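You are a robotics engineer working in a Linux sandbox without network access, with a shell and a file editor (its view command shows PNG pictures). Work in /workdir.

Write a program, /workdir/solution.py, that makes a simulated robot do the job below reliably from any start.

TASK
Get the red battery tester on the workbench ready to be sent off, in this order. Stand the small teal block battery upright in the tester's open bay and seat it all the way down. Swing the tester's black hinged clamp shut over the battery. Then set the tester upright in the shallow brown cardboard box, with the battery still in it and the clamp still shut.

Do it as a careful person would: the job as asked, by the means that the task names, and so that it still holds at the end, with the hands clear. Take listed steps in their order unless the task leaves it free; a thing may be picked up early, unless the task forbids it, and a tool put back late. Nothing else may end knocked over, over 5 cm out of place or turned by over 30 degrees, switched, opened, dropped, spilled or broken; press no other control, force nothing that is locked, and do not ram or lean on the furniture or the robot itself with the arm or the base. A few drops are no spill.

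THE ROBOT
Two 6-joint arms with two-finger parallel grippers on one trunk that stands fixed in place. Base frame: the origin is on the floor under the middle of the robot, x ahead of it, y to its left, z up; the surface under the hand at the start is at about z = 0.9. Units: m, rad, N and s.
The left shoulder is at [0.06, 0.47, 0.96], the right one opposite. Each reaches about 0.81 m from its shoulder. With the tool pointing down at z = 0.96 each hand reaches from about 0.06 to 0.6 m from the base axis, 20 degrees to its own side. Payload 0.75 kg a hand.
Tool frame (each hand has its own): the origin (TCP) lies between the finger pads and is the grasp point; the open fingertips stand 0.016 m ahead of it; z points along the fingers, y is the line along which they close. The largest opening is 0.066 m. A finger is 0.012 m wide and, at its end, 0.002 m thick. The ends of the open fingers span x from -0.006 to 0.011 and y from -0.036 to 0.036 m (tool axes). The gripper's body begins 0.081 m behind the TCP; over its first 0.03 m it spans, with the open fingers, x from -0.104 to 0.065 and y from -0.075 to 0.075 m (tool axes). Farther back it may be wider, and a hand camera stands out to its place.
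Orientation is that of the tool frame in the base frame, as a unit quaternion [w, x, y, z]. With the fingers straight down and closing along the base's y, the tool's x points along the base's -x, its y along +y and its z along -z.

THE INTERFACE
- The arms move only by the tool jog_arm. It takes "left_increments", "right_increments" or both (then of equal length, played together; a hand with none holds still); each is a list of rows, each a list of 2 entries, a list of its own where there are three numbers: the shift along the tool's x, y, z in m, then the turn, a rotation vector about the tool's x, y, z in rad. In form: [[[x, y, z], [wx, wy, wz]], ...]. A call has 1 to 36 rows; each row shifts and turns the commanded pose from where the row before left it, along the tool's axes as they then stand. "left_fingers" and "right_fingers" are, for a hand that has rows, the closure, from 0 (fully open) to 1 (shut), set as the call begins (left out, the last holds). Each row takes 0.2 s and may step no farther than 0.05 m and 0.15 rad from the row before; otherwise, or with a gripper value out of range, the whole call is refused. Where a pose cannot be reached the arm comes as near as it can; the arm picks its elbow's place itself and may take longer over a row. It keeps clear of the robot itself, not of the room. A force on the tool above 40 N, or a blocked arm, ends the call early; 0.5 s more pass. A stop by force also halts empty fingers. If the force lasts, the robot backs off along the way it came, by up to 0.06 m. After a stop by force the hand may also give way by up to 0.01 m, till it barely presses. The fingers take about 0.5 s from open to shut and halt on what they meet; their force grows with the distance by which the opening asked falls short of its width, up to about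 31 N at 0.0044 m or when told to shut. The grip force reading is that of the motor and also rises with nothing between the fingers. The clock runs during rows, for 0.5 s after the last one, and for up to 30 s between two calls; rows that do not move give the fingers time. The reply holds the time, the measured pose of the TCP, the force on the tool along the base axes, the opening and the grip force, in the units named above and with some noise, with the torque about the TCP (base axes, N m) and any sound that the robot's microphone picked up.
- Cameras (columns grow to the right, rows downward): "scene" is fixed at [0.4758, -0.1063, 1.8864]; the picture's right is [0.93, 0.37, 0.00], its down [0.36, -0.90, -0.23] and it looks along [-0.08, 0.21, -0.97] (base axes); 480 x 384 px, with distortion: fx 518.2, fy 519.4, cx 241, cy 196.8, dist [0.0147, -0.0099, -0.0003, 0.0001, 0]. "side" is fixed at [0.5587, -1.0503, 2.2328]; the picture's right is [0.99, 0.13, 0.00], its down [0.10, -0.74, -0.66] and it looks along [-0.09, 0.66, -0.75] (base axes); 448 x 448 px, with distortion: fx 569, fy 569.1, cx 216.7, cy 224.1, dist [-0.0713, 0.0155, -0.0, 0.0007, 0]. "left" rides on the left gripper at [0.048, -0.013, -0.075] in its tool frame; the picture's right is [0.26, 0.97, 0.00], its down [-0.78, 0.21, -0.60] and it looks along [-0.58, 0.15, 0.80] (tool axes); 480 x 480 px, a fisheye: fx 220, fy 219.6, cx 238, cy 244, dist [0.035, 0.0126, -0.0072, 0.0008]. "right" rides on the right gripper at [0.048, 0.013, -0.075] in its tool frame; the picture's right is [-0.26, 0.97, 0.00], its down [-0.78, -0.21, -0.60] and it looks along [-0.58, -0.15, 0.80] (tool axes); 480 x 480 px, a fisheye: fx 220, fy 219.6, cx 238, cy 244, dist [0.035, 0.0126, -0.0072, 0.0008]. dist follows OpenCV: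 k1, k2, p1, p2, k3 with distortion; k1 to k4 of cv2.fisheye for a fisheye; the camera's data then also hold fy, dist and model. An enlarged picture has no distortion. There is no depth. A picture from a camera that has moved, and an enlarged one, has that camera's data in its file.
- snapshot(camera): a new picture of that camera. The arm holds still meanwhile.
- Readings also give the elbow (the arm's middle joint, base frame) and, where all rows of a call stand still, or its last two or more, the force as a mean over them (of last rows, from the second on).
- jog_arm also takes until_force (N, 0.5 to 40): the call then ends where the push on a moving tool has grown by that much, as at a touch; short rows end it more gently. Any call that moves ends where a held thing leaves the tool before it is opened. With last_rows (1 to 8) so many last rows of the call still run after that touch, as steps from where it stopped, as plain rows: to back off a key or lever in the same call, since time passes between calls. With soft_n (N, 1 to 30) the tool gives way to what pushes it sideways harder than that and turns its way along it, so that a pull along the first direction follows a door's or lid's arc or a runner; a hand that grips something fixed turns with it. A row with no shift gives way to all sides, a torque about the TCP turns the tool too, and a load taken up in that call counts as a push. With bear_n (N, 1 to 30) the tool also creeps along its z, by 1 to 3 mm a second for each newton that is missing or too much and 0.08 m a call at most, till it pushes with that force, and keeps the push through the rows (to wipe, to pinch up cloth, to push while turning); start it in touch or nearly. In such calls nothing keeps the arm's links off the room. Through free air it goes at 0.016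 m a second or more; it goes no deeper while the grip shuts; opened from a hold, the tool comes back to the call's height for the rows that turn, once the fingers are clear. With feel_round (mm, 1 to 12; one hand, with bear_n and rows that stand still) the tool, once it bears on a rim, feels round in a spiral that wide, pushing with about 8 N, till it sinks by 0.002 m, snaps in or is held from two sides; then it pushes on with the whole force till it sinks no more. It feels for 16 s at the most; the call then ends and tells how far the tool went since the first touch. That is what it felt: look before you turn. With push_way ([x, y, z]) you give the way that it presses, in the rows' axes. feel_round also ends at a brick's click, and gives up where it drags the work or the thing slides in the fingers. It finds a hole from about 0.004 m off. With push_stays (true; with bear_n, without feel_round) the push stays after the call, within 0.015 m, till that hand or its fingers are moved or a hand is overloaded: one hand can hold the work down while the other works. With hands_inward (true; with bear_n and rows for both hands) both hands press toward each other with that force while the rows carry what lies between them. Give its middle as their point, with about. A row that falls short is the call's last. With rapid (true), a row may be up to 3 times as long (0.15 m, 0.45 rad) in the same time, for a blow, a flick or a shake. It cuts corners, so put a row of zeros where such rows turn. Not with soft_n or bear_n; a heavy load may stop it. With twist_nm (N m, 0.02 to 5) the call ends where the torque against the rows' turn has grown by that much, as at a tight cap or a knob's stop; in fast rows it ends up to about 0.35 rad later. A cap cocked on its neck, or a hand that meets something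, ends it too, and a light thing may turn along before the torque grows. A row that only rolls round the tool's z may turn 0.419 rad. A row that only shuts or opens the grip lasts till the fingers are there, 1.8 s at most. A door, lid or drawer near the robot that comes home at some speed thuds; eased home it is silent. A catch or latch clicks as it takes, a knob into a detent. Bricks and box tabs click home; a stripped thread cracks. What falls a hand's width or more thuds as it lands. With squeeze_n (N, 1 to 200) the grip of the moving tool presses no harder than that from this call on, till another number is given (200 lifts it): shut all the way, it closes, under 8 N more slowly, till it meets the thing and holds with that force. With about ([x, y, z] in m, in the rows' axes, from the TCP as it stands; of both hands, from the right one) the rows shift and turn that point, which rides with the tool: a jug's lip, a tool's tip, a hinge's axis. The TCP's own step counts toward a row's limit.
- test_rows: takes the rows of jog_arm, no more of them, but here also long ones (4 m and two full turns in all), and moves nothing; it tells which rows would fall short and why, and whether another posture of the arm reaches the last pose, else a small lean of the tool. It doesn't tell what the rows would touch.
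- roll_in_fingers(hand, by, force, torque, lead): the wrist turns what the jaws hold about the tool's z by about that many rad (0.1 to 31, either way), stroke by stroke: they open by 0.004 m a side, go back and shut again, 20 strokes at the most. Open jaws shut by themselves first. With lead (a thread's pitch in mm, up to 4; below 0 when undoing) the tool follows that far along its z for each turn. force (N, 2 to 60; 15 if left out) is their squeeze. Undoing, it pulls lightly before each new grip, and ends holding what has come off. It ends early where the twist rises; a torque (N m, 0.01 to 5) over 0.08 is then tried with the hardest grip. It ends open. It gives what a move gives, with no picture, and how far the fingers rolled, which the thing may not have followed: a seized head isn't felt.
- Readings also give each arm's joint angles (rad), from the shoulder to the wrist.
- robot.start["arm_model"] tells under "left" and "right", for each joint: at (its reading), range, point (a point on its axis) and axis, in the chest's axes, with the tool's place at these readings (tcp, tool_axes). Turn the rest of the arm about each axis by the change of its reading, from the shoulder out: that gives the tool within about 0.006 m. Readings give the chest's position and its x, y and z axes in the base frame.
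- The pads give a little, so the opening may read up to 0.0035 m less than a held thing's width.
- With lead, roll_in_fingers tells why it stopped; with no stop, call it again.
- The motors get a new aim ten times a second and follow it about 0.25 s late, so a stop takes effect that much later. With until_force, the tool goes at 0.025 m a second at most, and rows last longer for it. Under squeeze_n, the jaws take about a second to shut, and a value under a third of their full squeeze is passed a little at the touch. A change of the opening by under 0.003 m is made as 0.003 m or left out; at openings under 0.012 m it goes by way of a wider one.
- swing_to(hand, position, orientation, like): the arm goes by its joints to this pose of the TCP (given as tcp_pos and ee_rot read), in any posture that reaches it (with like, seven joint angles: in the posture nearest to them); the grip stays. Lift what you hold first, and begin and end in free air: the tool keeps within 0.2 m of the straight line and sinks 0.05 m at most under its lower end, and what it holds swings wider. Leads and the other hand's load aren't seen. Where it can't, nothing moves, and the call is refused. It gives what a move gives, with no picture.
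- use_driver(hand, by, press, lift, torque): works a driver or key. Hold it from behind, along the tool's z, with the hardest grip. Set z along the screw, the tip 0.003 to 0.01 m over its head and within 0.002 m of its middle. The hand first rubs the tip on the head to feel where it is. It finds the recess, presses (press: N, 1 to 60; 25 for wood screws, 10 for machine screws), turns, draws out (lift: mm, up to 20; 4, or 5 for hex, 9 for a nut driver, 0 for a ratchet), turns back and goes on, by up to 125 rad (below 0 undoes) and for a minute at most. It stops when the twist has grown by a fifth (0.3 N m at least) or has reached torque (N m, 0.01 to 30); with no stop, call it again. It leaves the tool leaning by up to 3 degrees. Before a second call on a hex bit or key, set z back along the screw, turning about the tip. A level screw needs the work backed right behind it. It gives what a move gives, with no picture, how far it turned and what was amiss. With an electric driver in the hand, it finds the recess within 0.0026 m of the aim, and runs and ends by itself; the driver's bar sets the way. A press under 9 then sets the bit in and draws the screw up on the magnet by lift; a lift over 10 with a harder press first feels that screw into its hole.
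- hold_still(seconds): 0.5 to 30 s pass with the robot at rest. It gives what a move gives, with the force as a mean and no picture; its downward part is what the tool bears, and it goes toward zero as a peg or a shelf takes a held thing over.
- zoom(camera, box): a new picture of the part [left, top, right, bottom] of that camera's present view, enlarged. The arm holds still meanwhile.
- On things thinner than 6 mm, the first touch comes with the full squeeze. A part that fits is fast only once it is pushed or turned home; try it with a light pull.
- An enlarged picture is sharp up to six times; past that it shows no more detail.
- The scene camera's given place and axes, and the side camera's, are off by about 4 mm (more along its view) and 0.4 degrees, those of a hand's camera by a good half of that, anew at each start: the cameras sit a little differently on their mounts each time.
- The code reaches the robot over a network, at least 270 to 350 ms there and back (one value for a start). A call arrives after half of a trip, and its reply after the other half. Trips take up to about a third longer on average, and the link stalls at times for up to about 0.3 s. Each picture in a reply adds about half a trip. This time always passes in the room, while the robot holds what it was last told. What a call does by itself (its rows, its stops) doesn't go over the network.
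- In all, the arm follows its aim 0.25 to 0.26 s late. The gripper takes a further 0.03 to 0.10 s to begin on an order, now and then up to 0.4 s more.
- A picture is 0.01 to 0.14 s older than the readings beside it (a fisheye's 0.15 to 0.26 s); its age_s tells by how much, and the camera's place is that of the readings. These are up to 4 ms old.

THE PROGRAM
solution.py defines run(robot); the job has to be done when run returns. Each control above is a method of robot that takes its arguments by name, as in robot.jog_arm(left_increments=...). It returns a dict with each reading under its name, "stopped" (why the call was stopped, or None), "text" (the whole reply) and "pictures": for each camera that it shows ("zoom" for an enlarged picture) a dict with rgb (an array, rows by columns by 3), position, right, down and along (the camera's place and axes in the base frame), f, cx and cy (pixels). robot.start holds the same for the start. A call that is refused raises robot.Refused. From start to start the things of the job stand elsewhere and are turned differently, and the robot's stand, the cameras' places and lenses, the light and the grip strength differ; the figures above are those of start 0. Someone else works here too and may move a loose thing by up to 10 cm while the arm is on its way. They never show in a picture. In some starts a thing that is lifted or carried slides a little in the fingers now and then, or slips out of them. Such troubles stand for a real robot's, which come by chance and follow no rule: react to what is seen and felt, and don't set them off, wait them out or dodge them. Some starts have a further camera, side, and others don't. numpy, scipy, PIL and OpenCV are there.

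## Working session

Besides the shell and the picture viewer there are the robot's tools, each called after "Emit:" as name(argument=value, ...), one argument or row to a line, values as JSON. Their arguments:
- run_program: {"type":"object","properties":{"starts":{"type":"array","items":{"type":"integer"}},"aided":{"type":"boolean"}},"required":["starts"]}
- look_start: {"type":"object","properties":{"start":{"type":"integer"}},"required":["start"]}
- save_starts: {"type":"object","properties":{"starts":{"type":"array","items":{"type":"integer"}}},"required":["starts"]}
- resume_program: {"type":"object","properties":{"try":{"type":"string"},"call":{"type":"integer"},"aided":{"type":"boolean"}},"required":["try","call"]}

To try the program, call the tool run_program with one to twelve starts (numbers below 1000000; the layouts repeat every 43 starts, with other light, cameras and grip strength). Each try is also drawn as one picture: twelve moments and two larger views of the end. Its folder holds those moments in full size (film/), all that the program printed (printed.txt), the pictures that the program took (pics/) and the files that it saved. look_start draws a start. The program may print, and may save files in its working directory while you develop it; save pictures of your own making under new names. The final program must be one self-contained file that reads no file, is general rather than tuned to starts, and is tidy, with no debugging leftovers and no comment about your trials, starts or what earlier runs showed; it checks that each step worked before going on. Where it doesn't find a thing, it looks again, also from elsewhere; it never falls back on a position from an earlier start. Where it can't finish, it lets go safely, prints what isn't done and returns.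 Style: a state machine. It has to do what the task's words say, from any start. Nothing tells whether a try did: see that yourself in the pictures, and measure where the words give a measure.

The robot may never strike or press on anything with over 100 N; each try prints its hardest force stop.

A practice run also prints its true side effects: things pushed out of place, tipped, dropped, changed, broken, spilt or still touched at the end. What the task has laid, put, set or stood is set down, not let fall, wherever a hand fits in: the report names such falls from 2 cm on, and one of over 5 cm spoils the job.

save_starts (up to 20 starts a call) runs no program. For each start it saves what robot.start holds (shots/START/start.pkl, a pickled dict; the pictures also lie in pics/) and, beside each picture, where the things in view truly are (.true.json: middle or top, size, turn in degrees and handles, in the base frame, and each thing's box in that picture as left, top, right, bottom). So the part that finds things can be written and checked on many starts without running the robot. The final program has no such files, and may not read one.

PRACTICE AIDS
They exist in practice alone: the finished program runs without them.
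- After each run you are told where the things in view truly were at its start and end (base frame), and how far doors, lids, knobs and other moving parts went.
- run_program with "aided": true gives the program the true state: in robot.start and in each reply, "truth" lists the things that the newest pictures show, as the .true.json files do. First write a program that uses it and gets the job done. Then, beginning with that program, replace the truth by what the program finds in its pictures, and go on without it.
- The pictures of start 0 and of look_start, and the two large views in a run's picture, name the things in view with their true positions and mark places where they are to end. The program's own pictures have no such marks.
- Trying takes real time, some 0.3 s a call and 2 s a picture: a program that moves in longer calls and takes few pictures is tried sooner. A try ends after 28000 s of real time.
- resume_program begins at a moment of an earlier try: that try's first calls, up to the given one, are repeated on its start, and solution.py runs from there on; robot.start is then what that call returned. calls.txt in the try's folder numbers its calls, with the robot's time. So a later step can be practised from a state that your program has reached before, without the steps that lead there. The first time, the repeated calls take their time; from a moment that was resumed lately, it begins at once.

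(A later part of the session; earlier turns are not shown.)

```bash
cd /workdir; cat src/b_pic.py
```

```text
# ---------------------------------------------------------------- pictures

class Picture:
    """One picture with its lens; place is the camera's pose in the base frame as far as it is known."""

    def __init__(self, data):
        self.rgb = np.asarray(data["rgb"]).astype(np.float32)
        self.focus = np.array([data["f"], data.get("fy", data["f"])], float)
        self.centre = np.array([data["cx"], data["cy"]], float)
        self.fisheye = data.get("model") == "fisheye"
        self.dist = np.array(data.get("dist", np.zeros(5)), float)
        axes = np.array([data["right"], data["down"], data["along"]], float).T
        self.place = pose(Rotation.from_matrix(axes).as_matrix(), data["position"])
        self.size = np.array(self.rgb.shape[1::-1])
        self.smooth = cv2.GaussianBlur(self.rgb, (0, 0), 0.8)
        self.clear = np.ones(self.rgb.shape[:2], np.uint8)
        self.on_hand = False

    def project(self, points):
        """Pixels of points given in the camera's frame."""
        k = self.dist
        if self.fisheye:
            radius = np.linalg.norm(points[..., :2], axis=-1, keepdims=True) + 1e-12
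            angle = np.minimum(np.arctan2(radius, points[..., 2:]), 1.6)
            plane = points[..., :2] / radius * angle * np.polyval([*k[3::-1], 1], angle ** 2)
        else:
            plane = points[..., :2] / np.maximum(points[..., 2:], 1e-3)
            square = np.minimum((plane ** 2).sum(-1, keepdims=True), 1.5)
            plane = plane * (1 + k[0] * square + k[1] * square ** 2)
        return plane * self.focus + self.centre

    def pixels(self, points):
        """Pixels of points given in the base frame."""
        return self.project(apply(inverse(self.place), points))

    def sample(self, image, pixels, outside=0.0):
        return map_coordinates(image, [pixels[..., 1], pixels[..., 0]], order=1, cval=outside)

    def cover(self, points, margin=0, mask=None):
        """Marks the convex hull of these points of the camera's frame as hiding what is behind."""
        hull = cv2.convexHull(np.clip(self.project(points), -5000, 5000).astype(np.int32))
        mask = self.clear if mask is None else mask
        cv2.fillConvexPoly(mask, hull, 0)
        if margin:
            cv2.polylines(mask, [hull], True, 0, 2 * margin)

    def cover_fingers(self, mount, opening):
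        self.on_hand = True
        for finger in apply(inverse(mount), finger_slices(opening)):
            for near, far in zip(finger[:-1], finger[1:]):
                self.cover(np.vstack([near, far]), int(0.02 * self.focus[0]))

    def top_view(self, image, middle, half, cell, z):
        """The image laid on the level plane at height z; rows follow y and columns x."""
        steps = np.arange(-round(half / cell), round(half / cell) + 1) * cell
        x, y = np.meshgrid(middle[0] + steps, middle[1] + steps)
        where = self.pixels(np.stack([x, y, np.full_like(x, z)], -1)).astype(np.float32)
        return cv2.remap(image.astype(np.float32), where[..., 0], where[..., 1], cv2.INTER_LINEAR), x, y

    def chroma(self):
        """Green against red and blue against green; neither changes much with the light."""
        r, g, b = np.moveaxis(np.log(self.smooth + 6), -1, 0)
        return g - r, b - g

    def red(self):
        green, blue = self.chroma()
        return (green < -0.7) & (blue > 0.45 * green - 0.1)

    def teal(self):
        green, blue = self.chroma()
        return (green > 0.15) & (blue < np.minimum(0.06, 0.6 * green - 0.24))

    def greenish(self):
        """What may be teal in deep shade, under glare or with the bench mirrored in it."""
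        return self.chroma()[0] > -0.1

    def brown(self):
        green, blue = self.chroma()
        return (green > -0.62) & (green < -0.1) & (blue < -0.27)

    def wood(self):
        """What is as deeply brown as most of the brown in the picture; wood seen through glass is paler."""
        green, blue = np.moveaxis(self.smooth[..., 1:], -1, 0) + 1
        brown = self.brown() & (self.clear > 0)
        return brown & (blue < green * np.median((blue / green)[brown]) ** 0.75)

    def blackness(self):
        green, blue = self.chroma()
        return np.clip((green + blue + 0.95) / 0.5, 0, 1) * (green < 0.3) * (self.smooth.max(-1) < 110)

    def darkness(self):
        return -25 * np.log(self.smooth[..., :2].sum(-1) + 20)

    def channels(self):
        """Pictures in which the case, battery, display, rim, lamps, clamp and fingers stand out."""
        r, g, b = np.moveaxis(self.smooth, -1, 0)
        near_teal = cv2.dilate(self.teal.astype(np.uint8), np.ones((9, 9))) > 0
        teal = np.where(near_teal, np.minimum(g - r - 0.8 * np.maximum(b - g, 0), 35), np.nan)
        grey = 25 * np.minimum(sum(self.chroma()), 0)
        return [np.minimum(r - 1.5 * g, 50), teal, g - 0.3 * r, b, grey, grey + 0.6 * self.darkness(), -r / 2]


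RED, TEAL, PALE, SILVER, GREY, BLACK, DARK = range(7)
WORK_MIDDLE = (0.55, 0.17)


# ---------------------------------------------------------------- fitting shapes to edges
# An edge sample is a row: point, direction of the edge, outward direction, channel.

def edge_samples(start, along, length, outward, channel, spacing):
    count = max(2, int(length / spacing))
    points = start + np.outer((np.arange(count) + 0.5) / count * length, along)
    return np.c_[points, np.tile(np.r_[along, outward, channel], (count, 1))]


def outline(cuboid, radius, eye, channel, spacing=3 * MM, glances=(0.0,)):
    """The outline of a cuboid with rounded edges as seen from eye.

    A glossy face loses its colour when it is seen at less than some glancing angle, whose sine lies among
    the glances; only the edges are given that bound the colour at all of them.
    """
    low, high = grown(cuboid, -radius)
    rows = [np.zeros((0, 10))]
    for a, side_b, side_c, turn in itertools.product(range(3), (-1, 1), (-1, 1), (-1, 1)):
        b, c = (a + 1) % 3, (a + 2) % 3
        start = np.where(EYE[b] * side_b + EYE[c] * side_c > 0, high, low)
        ray = (start - eye) * (1 - EYE[a])
        length = np.hypot(np.linalg.norm(ray), (low[a] + high[a]) / 2 - eye[a])
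        ratios = np.minimum((radius + length * np.array(glances)) / (np.linalg.norm(ray) + 1e-9), 1)[:, None]
        normals = turn * np.cross(EYE[a], unit(ray)) * np.sqrt(1 - ratios ** 2) - unit(ray) * ratios
        if (normals[:, [b, c]] * [side_b, side_c] > 0).all():
            rows.append(edge_samples(start + normals[0] * radius, EYE[a], high[a] - low[a], normals[0], channel,
                                     spacing))
    return np.vstack(rows)


def top_edges(cuboid, channel, way=1, spacing=2 * MM):
    rows = []
    for a, side in itertools.product((0, 1), (0, 1)):
        start = cuboid[1].copy()
        start[a], start[1 - a] = cuboid[0, a] + MM, cuboid[side, 1 - a]
        length = cuboid[1, a] - cuboid[0, a] - 2 * MM
        rows.append(edge_samples(start, EYE[a], length, EYE[1 - a] * (2 * side - 1) * way, channel, spacing))
    return np.vstack(rows)


def round_edges(cuboid, eye, channel):
    """The outline, seen from eye, of the upright cylinder that fills the cuboid."""
    middle, outward = cuboid.mean(0), rot(np.outer(np.arange(16) * np.pi / 8, UP))[:, 0]
    points = middle + outward * (cuboid[1] - middle)
    points[:, 2] = np.where(dot(eye - points, outward) > 0, *cuboid[:, 2])
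    return np.c_[points, np.cross(UP, outward), outward, np.full(16, channel)]


def crosses(points, ends, solids):
    """Which of the segments from points to ends pass through one of the solids."""
    hit = np.zeros(len(points), bool)
    for T, (low, high) in solids:
        starts = apply(inverse(T), points)
        rays = apply(inverse(T), ends) - starts + 1e-12
        a, b = (low - starts) / rays, (high - starts) / rays
        enter, leave = np.minimum(a, b).max(1), np.maximum(a, b).min(1)
        hit |= (leave > np.maximum(enter, 2 * MM / np.linalg.norm(rays, axis=1))) & (enter < 1)
    return hit


def unhidden(rows, eye, in_front, behind=()):
    points = rows[:, :3]
    return rows[~crosses(points, eye, in_front) & ~crosses(points, 2 * points - eye, behind)]


def clamp_edges(eye, angle):
    T = clamp_frame(angle)
    eye, rows = apply(inverse(T), eye), []
    for part, other, radius in ((CLAMP_PLATE, CLAMP_TAB, MM), (CLAMP_TAB, CLAMP_PLATE, 2 * MM)):
        rows.append(unhidden(outline(part, radius, eye, BLACK), eye, [(HERE, other)], [(HERE, other)]))
    rows = np.vstack(rows)
    return np.c_[apply(T, rows[:, :3]), rows[:, 3:6] @ T[:3, :3].T, rows[:, 6:9] @ T[:3, :3].T, rows[:, 9]]


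def tester_edges(eye, clamp=None, loaded=False):
    post, collar, button = ([(HERE, part)] for part in (POST, grown(COLLAR, -0.4 * MM), BUTTON))
    edges = unhidden(np.vstack([
        unhidden(outline(CASE, 5 * MM, eye, RED), eye, (), post + collar + button),
        unhidden(outline(POST, 0.5 * MM, eye, RED), eye, (), [(HERE, grown(CASE, MM))] + collar),
        unhidden(top_edges(DISPLAY, PALE), eye, post + collar),
        unhidden(np.vstack([top_edges(COLLAR, SILVER), top_edges(BAY, SILVER, -1)]), eye, post),
        unhidden(np.vstack([round_edges(part, eye, GREY) for part in (BUTTON, *LAMPS)]), eye, post + collar)]),
        eye, [(HERE, BATTERY + SEAT)] * loaded)
    if clamp is None:
        return edges
    grey = [(HERE, part) for part in [COLLAR, DISPLAY, BUTTON] + [BATTERY + SEAT] * loaded]
    return np.vstack([unhidden(edges, eye, clamp_solids(clamp)), unhidden(clamp_edges(eye, clamp), eye, post, grey)])


def battery_edges(eye):
    terminals = [(HERE, grown(part, 0.5 * MM)) for part in TERMINALS]
    return unhidden(outline(BATTERY, 1.5 * MM, eye, TEAL, 1.5 * MM, (0.14, 0.3)), eye, terminals)


def finger_edges(opening):
    """The fingertips' outline as the hand's camera sees it, in the tool's frame."""
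    rows = []
    for side in (-1, 1):
        line = (FINGER_OUTLINE + [0, opening / 2, 0]) * [1, side, 1]
        for a, b, outward, spacing in zip(line, line[1:], ([1, 0, 0.5], UP, [-1, 0, 0.5]), (2, 0.8, 2)):
            rows.append(edge_samples(a + 1.5 * MM * unit(b - a), unit(b - a), np.linalg.norm(b - a) - 3 * MM,
                                     outward, DARK, spacing * MM))
    return np.vstack(rows)


def match_edges(picture, seen, edges, reach):
    """Looks across each visible edge for the step in its channel: edges, pixels, normals, strengths."""
    at = picture.project(apply(seen, edges[:, :3]))
    keep = picture.sample(picture.clear, at) > 0.5
    edges, at = edges[keep], at[keep]
    along = unit(picture.project(apply(seen, edges[:, :3] + 1e-4 * edges[:, 3:6])) - at)
    outward = picture.project(apply(seen, edges[:, :3] + 1e-4 * edges[:, 6:9])) - at
    normal = np.c_[-along[:, 1], along[:, 0]]
    normal *= np.sign((normal * outward).sum(1))[:, None]
    step = max(0.5, reach / 30)
    offsets = np.arange(-reach - 2 * step, reach + 2.01 * step, step)
    grid = (at[:, None, None] + normal[:, None, None] * offsets[:, None, None]
            + along[:, None, None] * np.array([[-1.5], [0], [1.5]]))
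    profile = np.zeros(grid.shape[:2])
    for index, channel in enumerate(picture.channels):
        own = edges[:, 9] == index
        profile[own] = picture.sample(channel, grid[own], np.nan).mean(2)
    outermost = edges[:, 9] <= TEAL
    profile[outermost] = np.fmax.accumulate(profile[outermost, ::-1], 1)[:, ::-1]
    offsets = offsets[1:-1]
    drop = np.nan_to_num(profile[:, :-2] - profile[:, 2:])
    best = np.argmax(drop * np.exp(-0.5 * (offsets / reach) ** 2), 1)
    strength = drop[np.arange(len(edges)), best]
    weight = np.clip(drop - 0.6 * strength[:, None], 0, None) * (abs(offsets - offsets[best, None]) <= 5 * step)
    found = (weight * offsets).sum(1) / (weight.sum(1) + 1e-9)
    return edges, at + normal * found[:, None], normal, strength


class Fit:
    """A shape's pose in the camera's frame, with the number and share of its visible edges that agree."""

    def __init__(self, picture, start, edges_from, spread, reaches=(12, 8, 5, 3, 3), pivot=np.zeros(3)):
        self.picture, self.share, self.count, self.worth = picture, 0.0, 0, 0.0
        self.seen = start
        state = np.zeros(6)

        def moved(x):
            return start @ pose(rot(x[3:]), x[:3] + pivot - rot(x[3:]) @ pivot)

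        for reach in reaches:
            edges = edges_from(inverse(self.seen)[:3, 3])
            edges, found, normal, strength = match_edges(picture, self.seen, edges, reach)
            usable = strength > 2.5
            if usable.sum() < 12:
                self.share, self.count = 0.0, 0
                return

            def miss(x):
                return ((picture.project(apply(moved(x), edges[:, :3])) - found) * normal).sum(1)

            for _ in range(4):
                residual = miss(state)
                slope = np.array([miss(state + d) - residual for d in np.eye(6) * 1e-5]).T / 1e-5
                weight = usable / (1 + (residual / (reach / 5)) ** 2) / max(4.0, reach)
                normal_matrix = slope.T @ (slope * weight[:, None]) + np.diag(spread ** -2.0)
                state = state - np.linalg.solve(normal_matrix, slope.T @ (weight * residual) + state / spread ** 2)
            self.seen = moved(state)
            agree = usable & (abs(miss(state)) < 0.43 * reach)
            self.share, self.count = agree.mean(), agree.sum()
        self.worth = self.share * min(self.count / 40, 1)

    @property
    def pose(self):
        return self.picture.place @ self.seen


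def best_fit(fits, enough):
    """The best of these fits, which are tried only until one is worth enough."""
    best = None
    for fit in fits:
        if best is None or fit.worth > best.worth:
            best = fit
            if fit.worth > enough:
                break
    return best


def fit_mount(picture, mount, opening):
    """Corrects the camera's given place on the hand by where it sees the fingertips."""
    fit = Fit(picture, inverse(mount), lambda eye: finger_edges(opening), np.repeat([2.3 * MM, 0.23 * DEG], 3),
              (12, 9, 7, 5, 3, 2, 2), mount[:3, 3])
    return inverse(fit.seen) if fit.share > 0.55 else mount


def spread_for(picture):
    """How far a thing that stands on the bench may seem to be off a first guess in this picture."""
    if picture.on_hand:
        return np.array([20 * MM, 20 * MM, 15 * MM, 5 * DEG, 5 * DEG, 10 * DEG])
    return np.array([20 * MM, 20 * MM, 2 * MM, 0.5 * DEG, 0.5 * DEG, 10 * DEG])


def blobs(mask, x, y, cell):
    """Area and middle of each patch of a mask over a top view, largest first."""
    count, labels = cv2.connectedComponents(mask.astype(np.uint8))
    found = [((labels == i).sum() * cell ** 2, np.array([x[labels == i].mean(), y[labels == i].mean()]))
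             for i in range(1, count)]
    return sorted(found, key=lambda item: -item[0])


def match_silhouette(picture, mask, middle, parts, level, yaws, half, cell, scales=(0.92, 1.0, 1.08)):
< truncated lines 316-378 >
....argmax((abs(eye) - np.ptp(BATTERY, axis=0) / 2) / np.ptp(BATTERY, axis=0))
    face = grown(BATTERY, -MM)
    face[:, axis] = BATTERY[int(eye[axis] > 0), axis]
    front, whole, near = (silhouette(picture, fit.seen, [(HERE, part)]) & (picture.clear > 0)
                          for part in (face, BATTERY, grown(BATTERY, 15 * MM)))
    speck, letter = (np.ones((int(size * picture.focus[0] / np.linalg.norm(eye)) | 1,) * 2) for size in (0.0012, 0.013))
    teal = cv2.morphologyEx(picture.teal.astype(np.uint8), cv2.MORPH_OPEN, speck)
    filled = (cv2.morphologyEx(teal * whole, cv2.MORPH_CLOSE, letter) > 0) & whole
    doubtful = front & ~filled & picture.greenish
    total = (filled | front | (teal > 0) & near).sum() - 0.6 * doubtful.sum()
    fit.worth = 0.8 * filled.sum() / (total + 50) + 0.2 * fit.share
    return fit


def fit_battery(picture, guess, spread=(15, 15, 6, 2, 2, 5)):
    """spread tells how far the guess may be off, in millimetres and degrees along the bench's axes."""
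    spread = np.abs(np.reshape(spread, (2, 3)) @ abs(guess[:3, :3])) * [[MM], [DEG]]
    return battery_fit(picture, guess, spread.ravel(), BATTERY.mean(0))


def slides(T, tool):
    """Poses that a held thing may have come to by sliding down and turning between the pads."""
    moves = sorted(itertools.product((0, -11, 11, -22, 22, -33, 33), (0, 7, 14, 21)), key=np.linalg.norm)
    return [shifted(tool @ pose(rot([0, turn * DEG, 0])) @ inverse(tool) @ T, -drop * MM * UP) for turn, drop in moves]


def fit_held_battery(picture, guess, tool):
    """The pads leave the battery free only to slide and turn in their plane, and mostly it does neither."""
    def fit(T, slide, turn):
        across = abs(tool[:3, 1] @ T[:3, :3])
        spread = np.r_[(slide + (3 - slide) * across) * MM, (0.7 + (turn - 0.7) * across) * DEG]
        return battery_fit(picture, T, spread, apply(inverse(T), tool[:3, 3]))

    picture.clear[:] = 1
    still = fit(guess, 1.0, 0.5)
    moved = [fit(shifted(guess, -drop * MM * UP), 4, 4) for drop in (0, 7, 14)]
    return max([still] + moved, key=lambda found: found.worth + 0.025 * (found is still)
               - np.dot(gap_between(found.pose, guess), (2, 0.15)))


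# ---------------------------------------------------------------- finding the things

def on_bench(x, y, margin=0.0):
    return (x > 0.28 + margin) & (x < 0.83 - margin) & (y < 0.6 - margin)


def search_tester(picture, clamp=None, loaded=False):
    """Finds the tester anywhere on the bench in this picture; gives its best fit, or None."""
    view, x, y = picture.top_view(picture.red() * picture.clear, WORK_MIDDLE, 0.5, 3 * MM, BENCH + CASE[1, 2])
    mask = cv2.morphologyEx((view > 0.5).astype(np.uint8), cv2.MORPH_CLOSE, np.ones((5, 5)))
    patches = blobs(mask * on_bench(x, y), x, y, 3 * MM)
    if not patches or patches[0][0] < 15e-4:
        return None
    ring = corners(CASE + [[-0.012, -0.012, 0], [0.012, 0.012, 0]])
    parts = [(ring, -0.5), (corners(CASE), 0.5), (corners(DISPLAY), -1.5), (corners(BUTTON), -1.5),
             (corners(COLLAR)[1::2], -0.7), (corners(POST), 0.7)]
    guesses = match_silhouette(picture, picture.red(), patches[0][1], parts, CASE[1, 2],
                               np.arange(0, 360, 6) * DEG, 0.12, 2 * MM)
    other = next(T for T in guesses if abs(wrap(yaw_of(T) - yaw_of(guesses[0]))) > 30 * DEG)
    fits = [fit_tester(picture, T, clamp, loaded, 11 * MM) for T in guesses[:4] + [other]]
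    return max(fits, key=lambda fit: fit.share)


def clamp_angle(picture, seen):
    """The angle at which the clamp covers the most black, and how black it is then.

    Its spring throws the clamp open or shut, so the angles between count for less.
    """
    black, rated = picture.blackness(), []
    known = (picture.clear > 0) & ~silhouette(picture, seen, [(HERE, BUTTON)])
    for angle in np.arange(0, 117, 1.5) * DEG:
        shape = silhouette(picture, seen, clamp_solids(angle)) & known
        if apply(inverse(seen @ clamp_frame(angle)), np.zeros(3))[2] < 0:
            shape &= ~silhouette(picture, seen, [(clamp_frame(angle), CLAMP_CONTACTS)])
        weight = 0.5 if 40 * DEG < angle < 90 * DEG else 1.0
        rated.append((weight * (black[shape] - 0.5).sum(), angle, black[shape].sum() / (shape.sum() + 30)))
    return max(rated)[1:]


def battery_is_seated(picture, seen, clamp):
    """Whether the battery stands upright on the floor of the bay of the tester that is seen in this pose."""
    seat, eye = shifted(HERE, SEAT), inverse(seen)[:3, 3]
    rim = unhidden(top_edges(COLLAR, SILVER)[:, :3], eye, [(seat, grown(BATTERY, 4 * MM))])
    if picture.sample(picture.teal.astype(float), picture.project(apply(seen, rim))).sum() > 0.15 * len(rim):
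        return False
    for solid in [(HERE, part) for part in walls(COLLAR, BAY) + [POST]] + clamp_solids(clamp):
        if crosses(apply(seat, corners(BATTERY)), eye, [solid]).any():
            picture.cover(apply(seen @ solid[0], corners(solid[1])), 1)
    fit = fit_battery(picture, picture.place @ seen @ seat, (3, 3, 6, 5, 5, 8))
    standing = inverse(seen @ seat) @ fit.seen
    return bool(fit.worth > 0.68 and np.linalg.norm(standing[:3, 3]) < 8 * MM and lean_of(standing) < 12 * DEG)


def battery_sticks_out(picture, seen):
    """Whether teal shows beside the space over the bay, as it does when the battery leans under the clamp."""
    room, near = grown(BAY, MM), grown(BAY, 15 * MM)
    room[1, 2], near[:, 2] = HINGE[2], (COLLAR[1, 2], HINGE[2])
    own, inside, around = (silhouette(picture, seen, [(HERE, part)]) for part in (BATTERY + SEAT, room, near))
    speck = np.ones((int(2 * MM * picture.focus[0] / np.linalg.norm(seen[:3, 3])) | 1,) * 2)
    teal = cv2.morphologyEx(picture.teal.astype(np.uint8), cv2.MORPH_OPEN, speck) > 0
    return (teal & around & ~inside).sum() > 0.018 * own.sum()


def battery_spots(pictures):
    """The places on the bench that look most like the battery, the likeliest first."""
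    score, cell = 0.0, 3 * MM
    for picture in pictures:
        view, x, y = picture.top_view(picture.teal * picture.clear, WORK_MIDDLE, 0.45, cell, BENCH + 24 * MM)
        score = score + np.clip(cv2.GaussianBlur(view, (0, 0), 4) - 2 * cv2.GaussianBlur(view, (0, 0), 14), 0, 0.3)
    score = cv2.GaussianBlur(score, (0, 0), 3) * on_bench(x, y)
    peaks = (score == cv2.dilate(score, np.ones((17, 17)))) & (score > 0.02)
    return np.c_[x[peaks], y[peaks]][np.argsort(-score[peaks])]


def search_battery(picture, middle, floors):
    """Finds the battery near this place in a close picture, standing or lying; gives its best fit."""
    mask = cv2.morphologyEx(picture.teal.astype(np.uint8), cv2.MORPH_CLOSE, np.ones((25, 25)))
    fits = []
    for rest, floor in itertools.product(BATTERY_RESTS, floors):
        rest = shifted(rest, floor * UP)
        parts = [(apply(rest, corners(grown(BATTERY, 5 * MM))), -0.5), (apply(rest, corners(BATTERY)), 1.0)]
        guesses = match_silhouette(picture, mask, middle, parts, floor + 15 * MM, np.arange(0, 180, 7.5) * DEG,
                                   0.07, MM, (1.0,))
        other = next(T for T in guesses if abs(wrap(yaw_of(T) - yaw_of(guesses[0]), np.pi)) > 30 * DEG)
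        fits += [fit_battery(picture, T @ rest) for T in (guesses[0], other)]
    fits.sort(key=lambda fit: -fit.worth)
    if fits[0].worth < 0.92:
        T = fits[0].pose
        fits += [fit_battery(picture, pose(rot_z(turn * DEG) @ T[:3, :3], T[:3, 3])) for turn in (-26, -13, 13, 26)]
        fits.sort(key=lambda fit: -fit.worth)
    if fits[0].worth > 0.88:
        return fits[0]
    askew = [fit_battery(picture, fit.pose, (15, 15, 15, 20, 20, 20)) for fit in fits[:4]]
    return max(fits + askew, key=lambda fit: fit.worth - 0.04 * (fit in askew))


def marked_way_round(fit):
    """Of the four poses that share the battery's outline, the one that its marks agree with, and its lead."""
    picture, middle = fit.picture, BATTERY.mean(0)
    red, teal, brown = (mask.astype(np.float32) for mask in (picture.red(), picture.teal, picture.brown()))
    bright = 1 - np.maximum(teal, brown)
    label = np.array(list(itertools.product(*(np.linspace(*PLUS_LABEL[:, a], n) for a, n in enumerate((6, 2, 6))))))
    circle = rot(np.outer(np.arange(16) * np.pi / 8, UP))[:, 0]
    found = []
    for turn in (np.zeros(3), *(np.pi * EYE)):
        seen = fit.seen @ pose(rot(turn), middle - rot(turn) @ middle)

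        def share(mask, points):
            shown = unhidden(points, inverse(seen)[:3, 3], [(HERE, grown(BATTERY, -0.1 * MM))])
            at = picture.project(apply(seen, shown))
            return (picture.sample(mask, at) * picture.sample(picture.clear, at)).sum() / len(points)

        plus_top, plus_rim, minus_top, minus_rim = (
            TERMINALS[0].mean(0) * [side, 1, 1] + MM * UP + radius * MM * circle
            for side in (1, -1) for radius in (1.5, 3.4))
        metal = sum(share(bright, ring) for ring in (plus_top, minus_top, minus_rim)) - share(bright, plus_rim)
        bare = share(teal, plus_top) * share(teal, minus_top)
        found.append((3 * share(red, label) + metal / 2 - bare, seen))
    found.sort(key=lambda item: -item[0])
    return picture.place @ found[0][1], found[0][0] - found[1][0]


def box_evidence(picture, middle, cell):
    """A top view of the sharp lines at the heights of the box's rim and foot, and of plain brown."""
    layers = 0.0
    for level, weight in ((BOX[1, 2], 1.0), (BOX_FLOOR, 0.6)):
        clear, brown, dark = (picture.top_view(image, middle, 0.52, cell, BENCH + level)[0]
                              for image in (picture.clear, picture.brown(), picture.darkness()))
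        known = cv2.erode(clear, np.ones((7, 7)))
        fine = dark - cv2.GaussianBlur(dark, (0, 0), 2.0)
        slope = cv2.Sobel(fine, -1, 1, 0) / 4 + 1j * cv2.Sobel(fine, -1, 0, 1) / 4
        lines = slope ** 2 / (abs(slope) ** 2 + 4) * known * cv2.blur(brown, (5, 5)) * weight
        grain = abs(cv2.GaussianBlur(dark, (0, 0), 1.5) - cv2.GaussianBlur(dark, (0, 0), 6))
        layers = layers + np.dstack([lines.real, lines.imag, known * brown * (0.25 - np.minimum(grain / 3, 0.6))])
    return cv2.GaussianBlur(layers.astype(np.float32), (0, 0), 1.0)


def ending_lines(strength, half):
    """How strongly a line runs along the rows for half cells to either side, and no farther."""
    beyond = np.r_[np.full(24, -0.4 / 24), np.zeros(3)]
    kernel = np.r_[beyond, np.full(2 * half + 1, 1 / (2 * half + 1)), beyond[::-1]]
    return np.maximum(cv2.filter2D(np.maximum(strength, 0), -1, kernel[None]), 0)


def search_box(overview, close=(), last=None):
    """Finds the box by its four sides with plain brown between them; gives its pose and score.

    The scene camera's overview counts as much as all the close pictures. Given the box's last pose, the search
    keeps to the neighbourhood, and another place has to match plainly better.
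    """
    cell, middle = 2.5 * MM, np.array([0.55, -0.05])
    layers = box_evidence(overview, middle, cell)
    if close:
        layers = (layers + np.mean([box_evidence(picture, middle, cell) for picture in close], 0)) / 2
    size, (long, short) = len(layers), np.round(BOX[1, :2] / cell - 0.6).astype(int)
    grid = (np.dstack(np.meshgrid(np.arange(long, size - long), np.arange(short, size - short))) - size // 2) * cell
    best, found = -np.inf, None
    for yaw in np.arange(180) * DEG if last is None else yaw_of(last) + np.arange(-16, 17) * DEG:
        turned = cv2.warpAffine(layers, cv2.getRotationMatrix2D((size // 2, size // 2), yaw / DEG, 1), (size, size))
        across = turned[..., :2] @ np.float32([np.cos(2 * yaw), np.sin(2 * yaw)])
        ends, sides = ending_lines(across.T, short).T, ending_lines(-across, long)
        score = sum(np.roll(ends, way * long, 1) + np.roll(sides, way * short, 0) for way in (-1, 1)) / 4
        score = (score + cv2.blur(turned[..., 2], (2 * long - 15, 2 * short - 15)))[short:-short, long:-long].ravel()
        spots = middle + grid.reshape(-1, 2) @ rot_z(yaw)[:2, :2].T
        if last is not None:
            away = np.linalg.norm(spots - last[:2, 3], axis=1)
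            score -= 0.06 * (away > 0.03) + (away > 0.13)
        if score.max() > best:
            best, found = score.max(), flat_pose(*spots[score.argmax()], yaw)
    return found, best


def rectangles_around(points, cell):
    """Turned rectangles that cover these cells of a top view and little else."""
    middle, size, angle = cv2.minAreaRect(points.astype(np.float32))
    if len(points) * cell ** 2 > 0.55 * np.prod(size):
        return [(flat_pose(*middle, angle * DEG), np.array(size) / 2)]
    first = (points - middle) @ rot_z(angle * DEG)[:2, np.argmax(size)] > 0
    return rectangles_around(points[first], cell) + rectangles_around(points[~first], cell)


def find_obstacles(pictures, known, box):
    """Upright blocks around whatever else stands on the bench: what is not bare wood from any side."""
    cell, masks = 4 * MM, []
    for picture in pictures:
        clear = picture.clear.copy()
        for T, cuboid in known:
            picture.cover(apply(inverse(picture.place) @ T, corners(grown(cuboid, 6 * MM))), mask=clear)
        masks.append((clear, picture.wood()))

    def count_views(level):
        """For each cell at this height, how many pictures show it, and how many of them show wood there."""
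        views = np.array([[picture.top_view(mask, WORK_MIDDLE, 0.45, cell, BENCH + level)[0] > 0.5 for mask in pair]
                          for picture, pair in zip(pictures, masks)], np.uint8)
        wood = [cv2.erode(bare | 1 - shown, np.ones((3, 3))) & shown for shown, bare in views]
        return views[:, 0].sum(0), np.sum(wood, 0)

    shown, wood = count_views(0.0)
    x, y = pictures[0].top_view(masks[0][0], WORK_MIDDLE, 0.45, cell, BENCH)[1:]
    top = cv2.morphologyEx(((wood >= 2) & (wood >= 0.7 * shown)).astype(np.uint8), cv2.MORPH_OPEN, np.ones((3, 3)))
    cv2.fillConvexPoly(top, cv2.convexHull(cv2.findNonZero(top)), 1)
    by_box = (abs(apply(inverse(box), np.dstack([x, y, x]))[..., :2]) < BOX[1, :2] + 0.025).all(-1)
    height, standing = 0.0, (cv2.erode(top, np.ones((9, 9))) > 0) & on_bench(x, y, 0.03) & ~by_box
    for level in np.arange(1, 11) * 0.012:
        shown, wood = count_views(level)
        standing = standing & (shown >= 2) & (wood == 0)
        height = height + 0.012 * standing
    solids = []
    for low, high in ((0.02, 0.048), (0.05, 0.084), (0.09, 0.12)):
        count, labels = cv2.connectedComponents((height > low).astype(np.uint8))
        for own in (labels == index for index in range(1, count)):
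            for T, half in rectangles_around(np.c_[x[own], y[own]], cell) if own.sum() >= 6 else ():
                corner = np.array([*(half + cell / 2), min(height[own].max(), high) + 0.012])
                solids.append((T, np.array([corner * [-1, -1, 0], corner])))
    return solids
```

```bash
cd /workdir; grep -v '^   \.' runs/035_start2002/dbg.txt | cut -c1-220 | head -150
```

```text
== CLEAR_RIGHT_ARM TNone BNone cl115 loadedFalse dq[0 0 0 0 0 0] off[0 0 0]
== SURVEY TNone BNone cl115 loadedFalse dq[0 0 0 0 0 0] off[0 0 0]
   search_tester #5 0.89 0.89 417 (563,200,0.3 y95 l0.0)
   search_tester #6 0.77 0.77 360 (569,220,0.6 y95 l0.1)
   search_tester #2 0.82 0.82 147 (595,221,24.9 y101 l6.2)
   search_tester #4 0.93 0.93 304 (589,222,23.8 y100 l5.2)
   refit_tester #8 0.89 0.89 353 (578,215,-16.8 y99 l3.6)
   clamp_angle 114 0.90
   fit_tester #8 0.86 0.86 385 (578,215,-16.8 y99 l3.6)
   clamp_angle 114 0.90
   fit_tester #8 0.86 0.86 385 (578,215,-16.8 y99 l3.6)
   search_box (541,-92,0.0 y178 l0.0) 0.37
   search_box (541,-92,0.0 y178 l0.0) 0.41
   search_battery #13 0.99 0.98 57 (437,206,2.2 y132 l0.0)
   marked_way_round (437,206,2.2 y132 l0.0) 1.00
   find_obstacles [670 272 21 16 60] [592 398 66 100 60] [767 458 25 17 48] [664 274 8 6 72] [592 389 97 51 96] [580 381 81 34 132]
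   find_obstacles [670 272 21 16 60] [592 398 66 100 60] [736 472 28 20 60] [664 274 8 6 72] [592 389 97 51 96] [580 381 81 34 132]
!!! FORCED turn
== SHIFT T(563,198,0.0 y95 l0.0) B(437,206,0.0 y132 l0.0) cl115 loadedFalse dq[-0 -0 -0 4 2 -3] off[-1 4 -1]
 take battery h-90t50
   search_tester #17 0.86 0.86 402 (563,200,0.3 y95 l0.0)
   best_fit #19 1.00 1.00 69 (437,204,3.7 y132 l1.0)
   best_fit #21 0.95 0.76 65 (437,204,-0.5 y132 l1.2)
   fit_held_battery #24 0.74 0.23 23 (437,204,-0.4 y132 l0.2)
   tip in load [-0.1 -2.9 21.6] turn [0 0 -0]
   fit_held_battery #27 0.78 0.37 37 (436,206,14.4 y132 l0.5)
   tip in load [-0.2 -2.7 21.6] turn [0 1 0]
 put (413,214,8.1 y-165 l90.0)
   fit_held_battery #30 0.84 0.49 49 (412,213,24.1 y-165 l90.2)
   tip in load [-0.4 -2.5 22.0] turn [0 1 0]
 lower (404,248,16.0 y-76 l140.3)
   search_battery #40 0.97 0.94 79 (404,256,7.1 y15 l89.8)
   marked_way_round (415,213,7.2 y-165 l90.2) 1.18
== DECIDE T(563,198,0.0 y95 l0.0) B(415,213,8.1 y-165 l90.0) cl115 loadedFalse dq[-0 -0 -0 4 2 -3] off[-1 4 -4]
== SHIFT T(563,198,0.0 y95 l0.0) B(415,213,8.1 y-165 l90.0) cl115 loadedFalse dq[-0 -0 -0 4 2 -3] off[-1 4 -4]
 take tester h-90t50P
   search_tester #41 0.90 0.90 418 (563,200,0.2 y95 l0.1)
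   refit_tester #43 0.87 0.87 332 (563,198,0.5 y95 l1.0)
   refit_tester #46 0.81 0.81 294 (563,200,0.5 y95 l0.1)
   best_fit #49 0.83 0.83 177 (562,200,-0.5 y95 l0.2)
   tip in load [33.7 43.7 46.7] turn [0 0 0]
   best_fit #52 0.84 0.84 179 (564,202,16.5 y96 l0.4)
   tip in load [33.8 43.5 46.7] turn [-0 0 0]
 put (533,228,0.0 y150 l0.0)
   best_fit #54 0.84 0.84 181 (533,227,16.7 y149 l0.2)
   tip in load [33.8 43.8 46.8] turn [-0 0 0]
 lower (476,198,59.3 y-120 l130.0)
== INSPECT T(533,228,0.0 y150 l0.0) B(415,213,8.1 y-165 l90.0) cl115 loadedFalse dq[-1 -0 -0 4 2 -3] off[-2 3 0]
   refit_tester #63 0.93 0.93 395 (532,227,-0.0 y151 l0.4)
   clamp_angle 115 0.90
   fit_tester #63 0.91 0.91 437 (532,227,0.0 y151 l0.5)
   clamp_angle 115 0.90
   fit_tester #63 0.91 0.91 437 (532,227,0.0 y151 l0.5)
== DECIDE T(533,227,0.0 y151 l0.0) B(415,213,8.1 y-165 l90.0) cl115 loadedFalse dq[-1 -0 -0 4 2 -3] off[-2 3 -0]
== SHIFT T(533,227,0.0 y151 l0.0) B(415,213,8.1 y-165 l90.0) cl115 loadedFalse dq[-1 -0 -0 4 2 -3] off[-2 3 -0]
 take battery h-90t50
   search_tester #64 0.93 0.93 360 (533,227,0.3 y151 l0.0)
   best_fit #67 0.97 0.90 69 (415,212,6.6 y-164 l90.1)
   best_fit #69 0.90 0.76 76 (415,213,9.2 y-164 l92.3)
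   fit_held_battery #72 0.84 0.53 53 (414,212,7.2 y-163 l89.9)
   tip in load [-1.6 0.2 21.6] turn [-0 0 -0]
   fit_held_battery #74 0.85 0.54 54 (414,211,21.7 y-163 l90.2)
   tip in load [-1.5 0.3 21.7] turn [-0 1 -0]
 put (415,273,0.0 y135 l0.0)
   fit_held_battery #78 0.83 0.47 47 (412,271,11.8 y135 l0.9)
   tip in load [-0.4 -2.1 23.5] turn [0 1 -0]
 lower (410,267,36.1 y-135 l129.8)
   search_battery #86 0.90 0.56 56 (416,273,3.7 y134 l0.4)
   marked_way_round (416,273,3.7 y134 l0.4) 0.70
== DECIDE T(533,227,0.0 y151 l0.0) B(416,273,0.0 y134 l0.0) cl115 loadedFalse dq[-1 -0 -0 4 2 -3] off[-2 3 1]
== TAKE_BATTERY T(533,227,0.0 y151 l0.0) B(416,273,0.0 y134 l0.0) cl115 loadedFalse dq[-1 -0 -0 4 2 -3] off[-2 3 1]
 choose h90t15
 take battery h90t15
   search_tester #87 0.93 0.93 358 (533,227,0.2 y151 l0.1)
   best_fit #89 0.95 0.78 69 (417,272,1.6 y135 l0.7)
   best_fit #92 0.95 0.78 66 (417,272,0.0 y136 l0.9)
   fit_held_battery #95 0.88 0.45 38 (418,272,-0.1 y136 l0.3)
   tip in load [0.4 -0.4 18.9] turn [0 0 -0]
   fit_held_battery #97 0.90 0.60 50 (417,272,13.1 y135 l0.2)
   tip in load [0.4 0.2 19.3] turn [0 0 -0]
== SEAT_BATTERY T(533,227,0.0 y151 l0.0) B(417,273,0.0 y136 l0.0) cl115 loadedFalse dq[-1 -0 -0 4 2 -3] off[-2 3 -1]
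   search_tester #98 0.91 0.91 352 (533,227,0.3 y151 l0.0)
   fit_held_battery #100 0.91 0.61 51 (411,259,53.5 y145 l0.5)
   tip in load [0.4 0.4 18.9] turn [-0 0 -0]
   fit_held_battery #102 0.89 0.49 41 (505,246,79.3 y150 l0.5)
   tip in load [0.5 0.3 18.8] turn [-0 0 -0]
   refit_tester #103 0.92 0.92 221 (533,227,-0.5 y151 l0.4)
   foot in bay (-1,-29,49.9 y-0 l0.9)
   fit_held_battery #105 0.89 0.54 45 (491,223,55.5 y151 l0.9)
   tip in load [0.3 0.6 18.3] turn [-0 0 0]
   refit_tester #106 0.85 0.85 228 (533,228,-0.3 y151 l0.0)
   foot in bay (0,0,25.8 y0 l0.9)
   fit_held_battery #108 0.87 0.50 42 (491,222,50.4 y151 l0.4)
   tip in load [0.3 0.6 18.3] turn [0 0 0]
   refit_tester #109 0.81 0.81 215 (532,227,0.2 y151 l0.2)
   foot in bay (-0,0,20.2 y0 l0.3)
 lower (491,223,64.5 y60 l165.0)
== INSPECT T(533,227,0.0 y151 l0.0) BNone cl115 loadedTrue dq[-1 0 -0 5 2 -3] off[-2 3 0]
   refit_tester #120 0.94 0.94 342 (534,225,1.1 y151 l0.4)
   clamp_angle 114 0.91
   fit_tester #120 0.93 0.93 389 (534,225,1.2 y151 l0.4)
   clamp_angle 114 0.91
   fit_tester #120 0.93 0.93 389 (534,225,1.2 y151 l0.4)
   fit_battery #121 0.87 0.62 20 (492,221,32.1 y152 l0.6)
== LET_GO T(534,227,0.0 y151 l0.0) BNone cl115 loadedTrue dq[-1 0 -0 5 2 -3] off[-3 3 -0]
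== SURVEY T(534,227,0.0 y151 l0.0) BNone cl115 loadedTrue dq[-1 0 -0 5 2 -3] off[-3 3 -0]
   search_tester #126 0.94 0.94 318 (533,227,0.2 y151 l0.1)
   search_tester #127 0.79 0.79 291 (540,251,-0.1 y149 l0.3)
   search_tester #123 0.88 0.88 272 (531,227,1.6 y150 l1.0)
   search_tester #125 0.88 0.88 290 (530,227,1.6 y150 l0.6)
   refit_tester #129 0.95 0.95 346 (534,227,-0.1 y151 l0.2)
   clamp_angle 115 0.91
   fit_tester #129 0.92 0.92 376 (534,227,-0.0 y151 l0.2)
   clamp_angle 114 0.90
   fit_tester #129 0.92 0.92 376 (534,227,-0.0 y151 l0.2)
   fit_battery #130 0.88 0.59 19 (492,222,31.9 y153 l0.9)
   search_box (541,-92,0.0 y178 l0.0) 0.32
   search_box (541,-92,0.0 y178 l0.0) 0.38
   find_obstacles [670 274 19 16 60] [590 402 102 66 60] [592 392 52 96 96] [574 382 34 74 132]
   find_obstacles [670 274 19 16 60] [592 398 100 62 60] [594 390 94 50 96] [578 382 70 34 132]
== LET_GO T(534,228,0.0 y151 l0.0) BNone cl115 loadedTrue dq[-1 0 -0 5 2 -3] off[-3 2 -0]
== SURVEY T(534,228,0.0 y151 l0.0) BNone cl115 loadedTrue dq[-1 0 -0 5 2 -3] off[-3 2 -0]
   search_tester #141 0.94 0.94 319 (533,227,0.2 y151 l0.1)
   search_tester #142 0.80 0.80 292 (539,249,0.3 y150 l0.3)
   search_tester #138 0.85 0.85 260 (532,228,0.2 y150 l1.6)
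   search_tester None
   refit_tester #144 0.93 0.93 340 (533,227,-1.0 y151 l0.5)
   clamp_angle 111 0.86
   fit_tester #144 0.91 0.91 371 (533,227,-0.9 y151 l0.3)
   clamp_angle 111 0.88
   fit_tester #144 0.91 0.91 371 (533,227,-0.9 y151 l0.3)
   fit_battery #145 0.94 0.76 13 (491,222,31.6 y151 l1.7)
   search_box (541,-92,0.0 y178 l0.0) 0.40
   search_box (541,-90,0.0 y178 l0.0) 0.42
   find_obstacles [670 275 20 17 60] [592 402 66 100 60] [662 272 8 6 72] [592 390 54 96 96] [578 380 78 40 132]
   find_obstacles [670 275 20 17 60] [592 398 62 100 60] [662 273 8 6 72] [592 392 52 96 96] [576 382 80 35 132]
== LET_GO T(534,228,0.0 y151 l0.0) BNone cl115 loadedTrue dq[-1 -0 -0 4 2 -3] off[-3 2 1]
== SURVEY T(534,228,0.0 y151 l0.0) BNone cl115 loadedTrue dq[-1 -0 -0 4 2 -3] off[-3 2 1]
   search_tester #156 0.93 0.93 315 (533,227,0.2 y151 l0.1)
   search_tester #157 0.81 0.81 296 (540,249,0.3 y150 l0.3)
   search_tester #153 0.89 0.89 183 (533,230,1.2 y150 l2.0)
   search_tester #155 0.93 0.93 254 (530,229,2.7 y150 l1.1)
   refit_tester #159 0.90 0.90 313 (534,228,-0.0 y151 l0.3)
   clamp_angle 111 0.88
   fit_tester #159 0.89 0.89 345 (534,229,0.0 y151 l0.3)
   clamp_angle 111 0.88
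   fit_tester #159 0.89 0.89 345 (534,229,0.0 y151 l0.3)
   fit_battery #160 0.97 0.92 36 (489,221,32.0 y151 l0.3)
   search_box (541,-92,0.0 y178 l0.0) 0.41
   search_box (541,-92,0.0 y178 l0.0) 0.44
```

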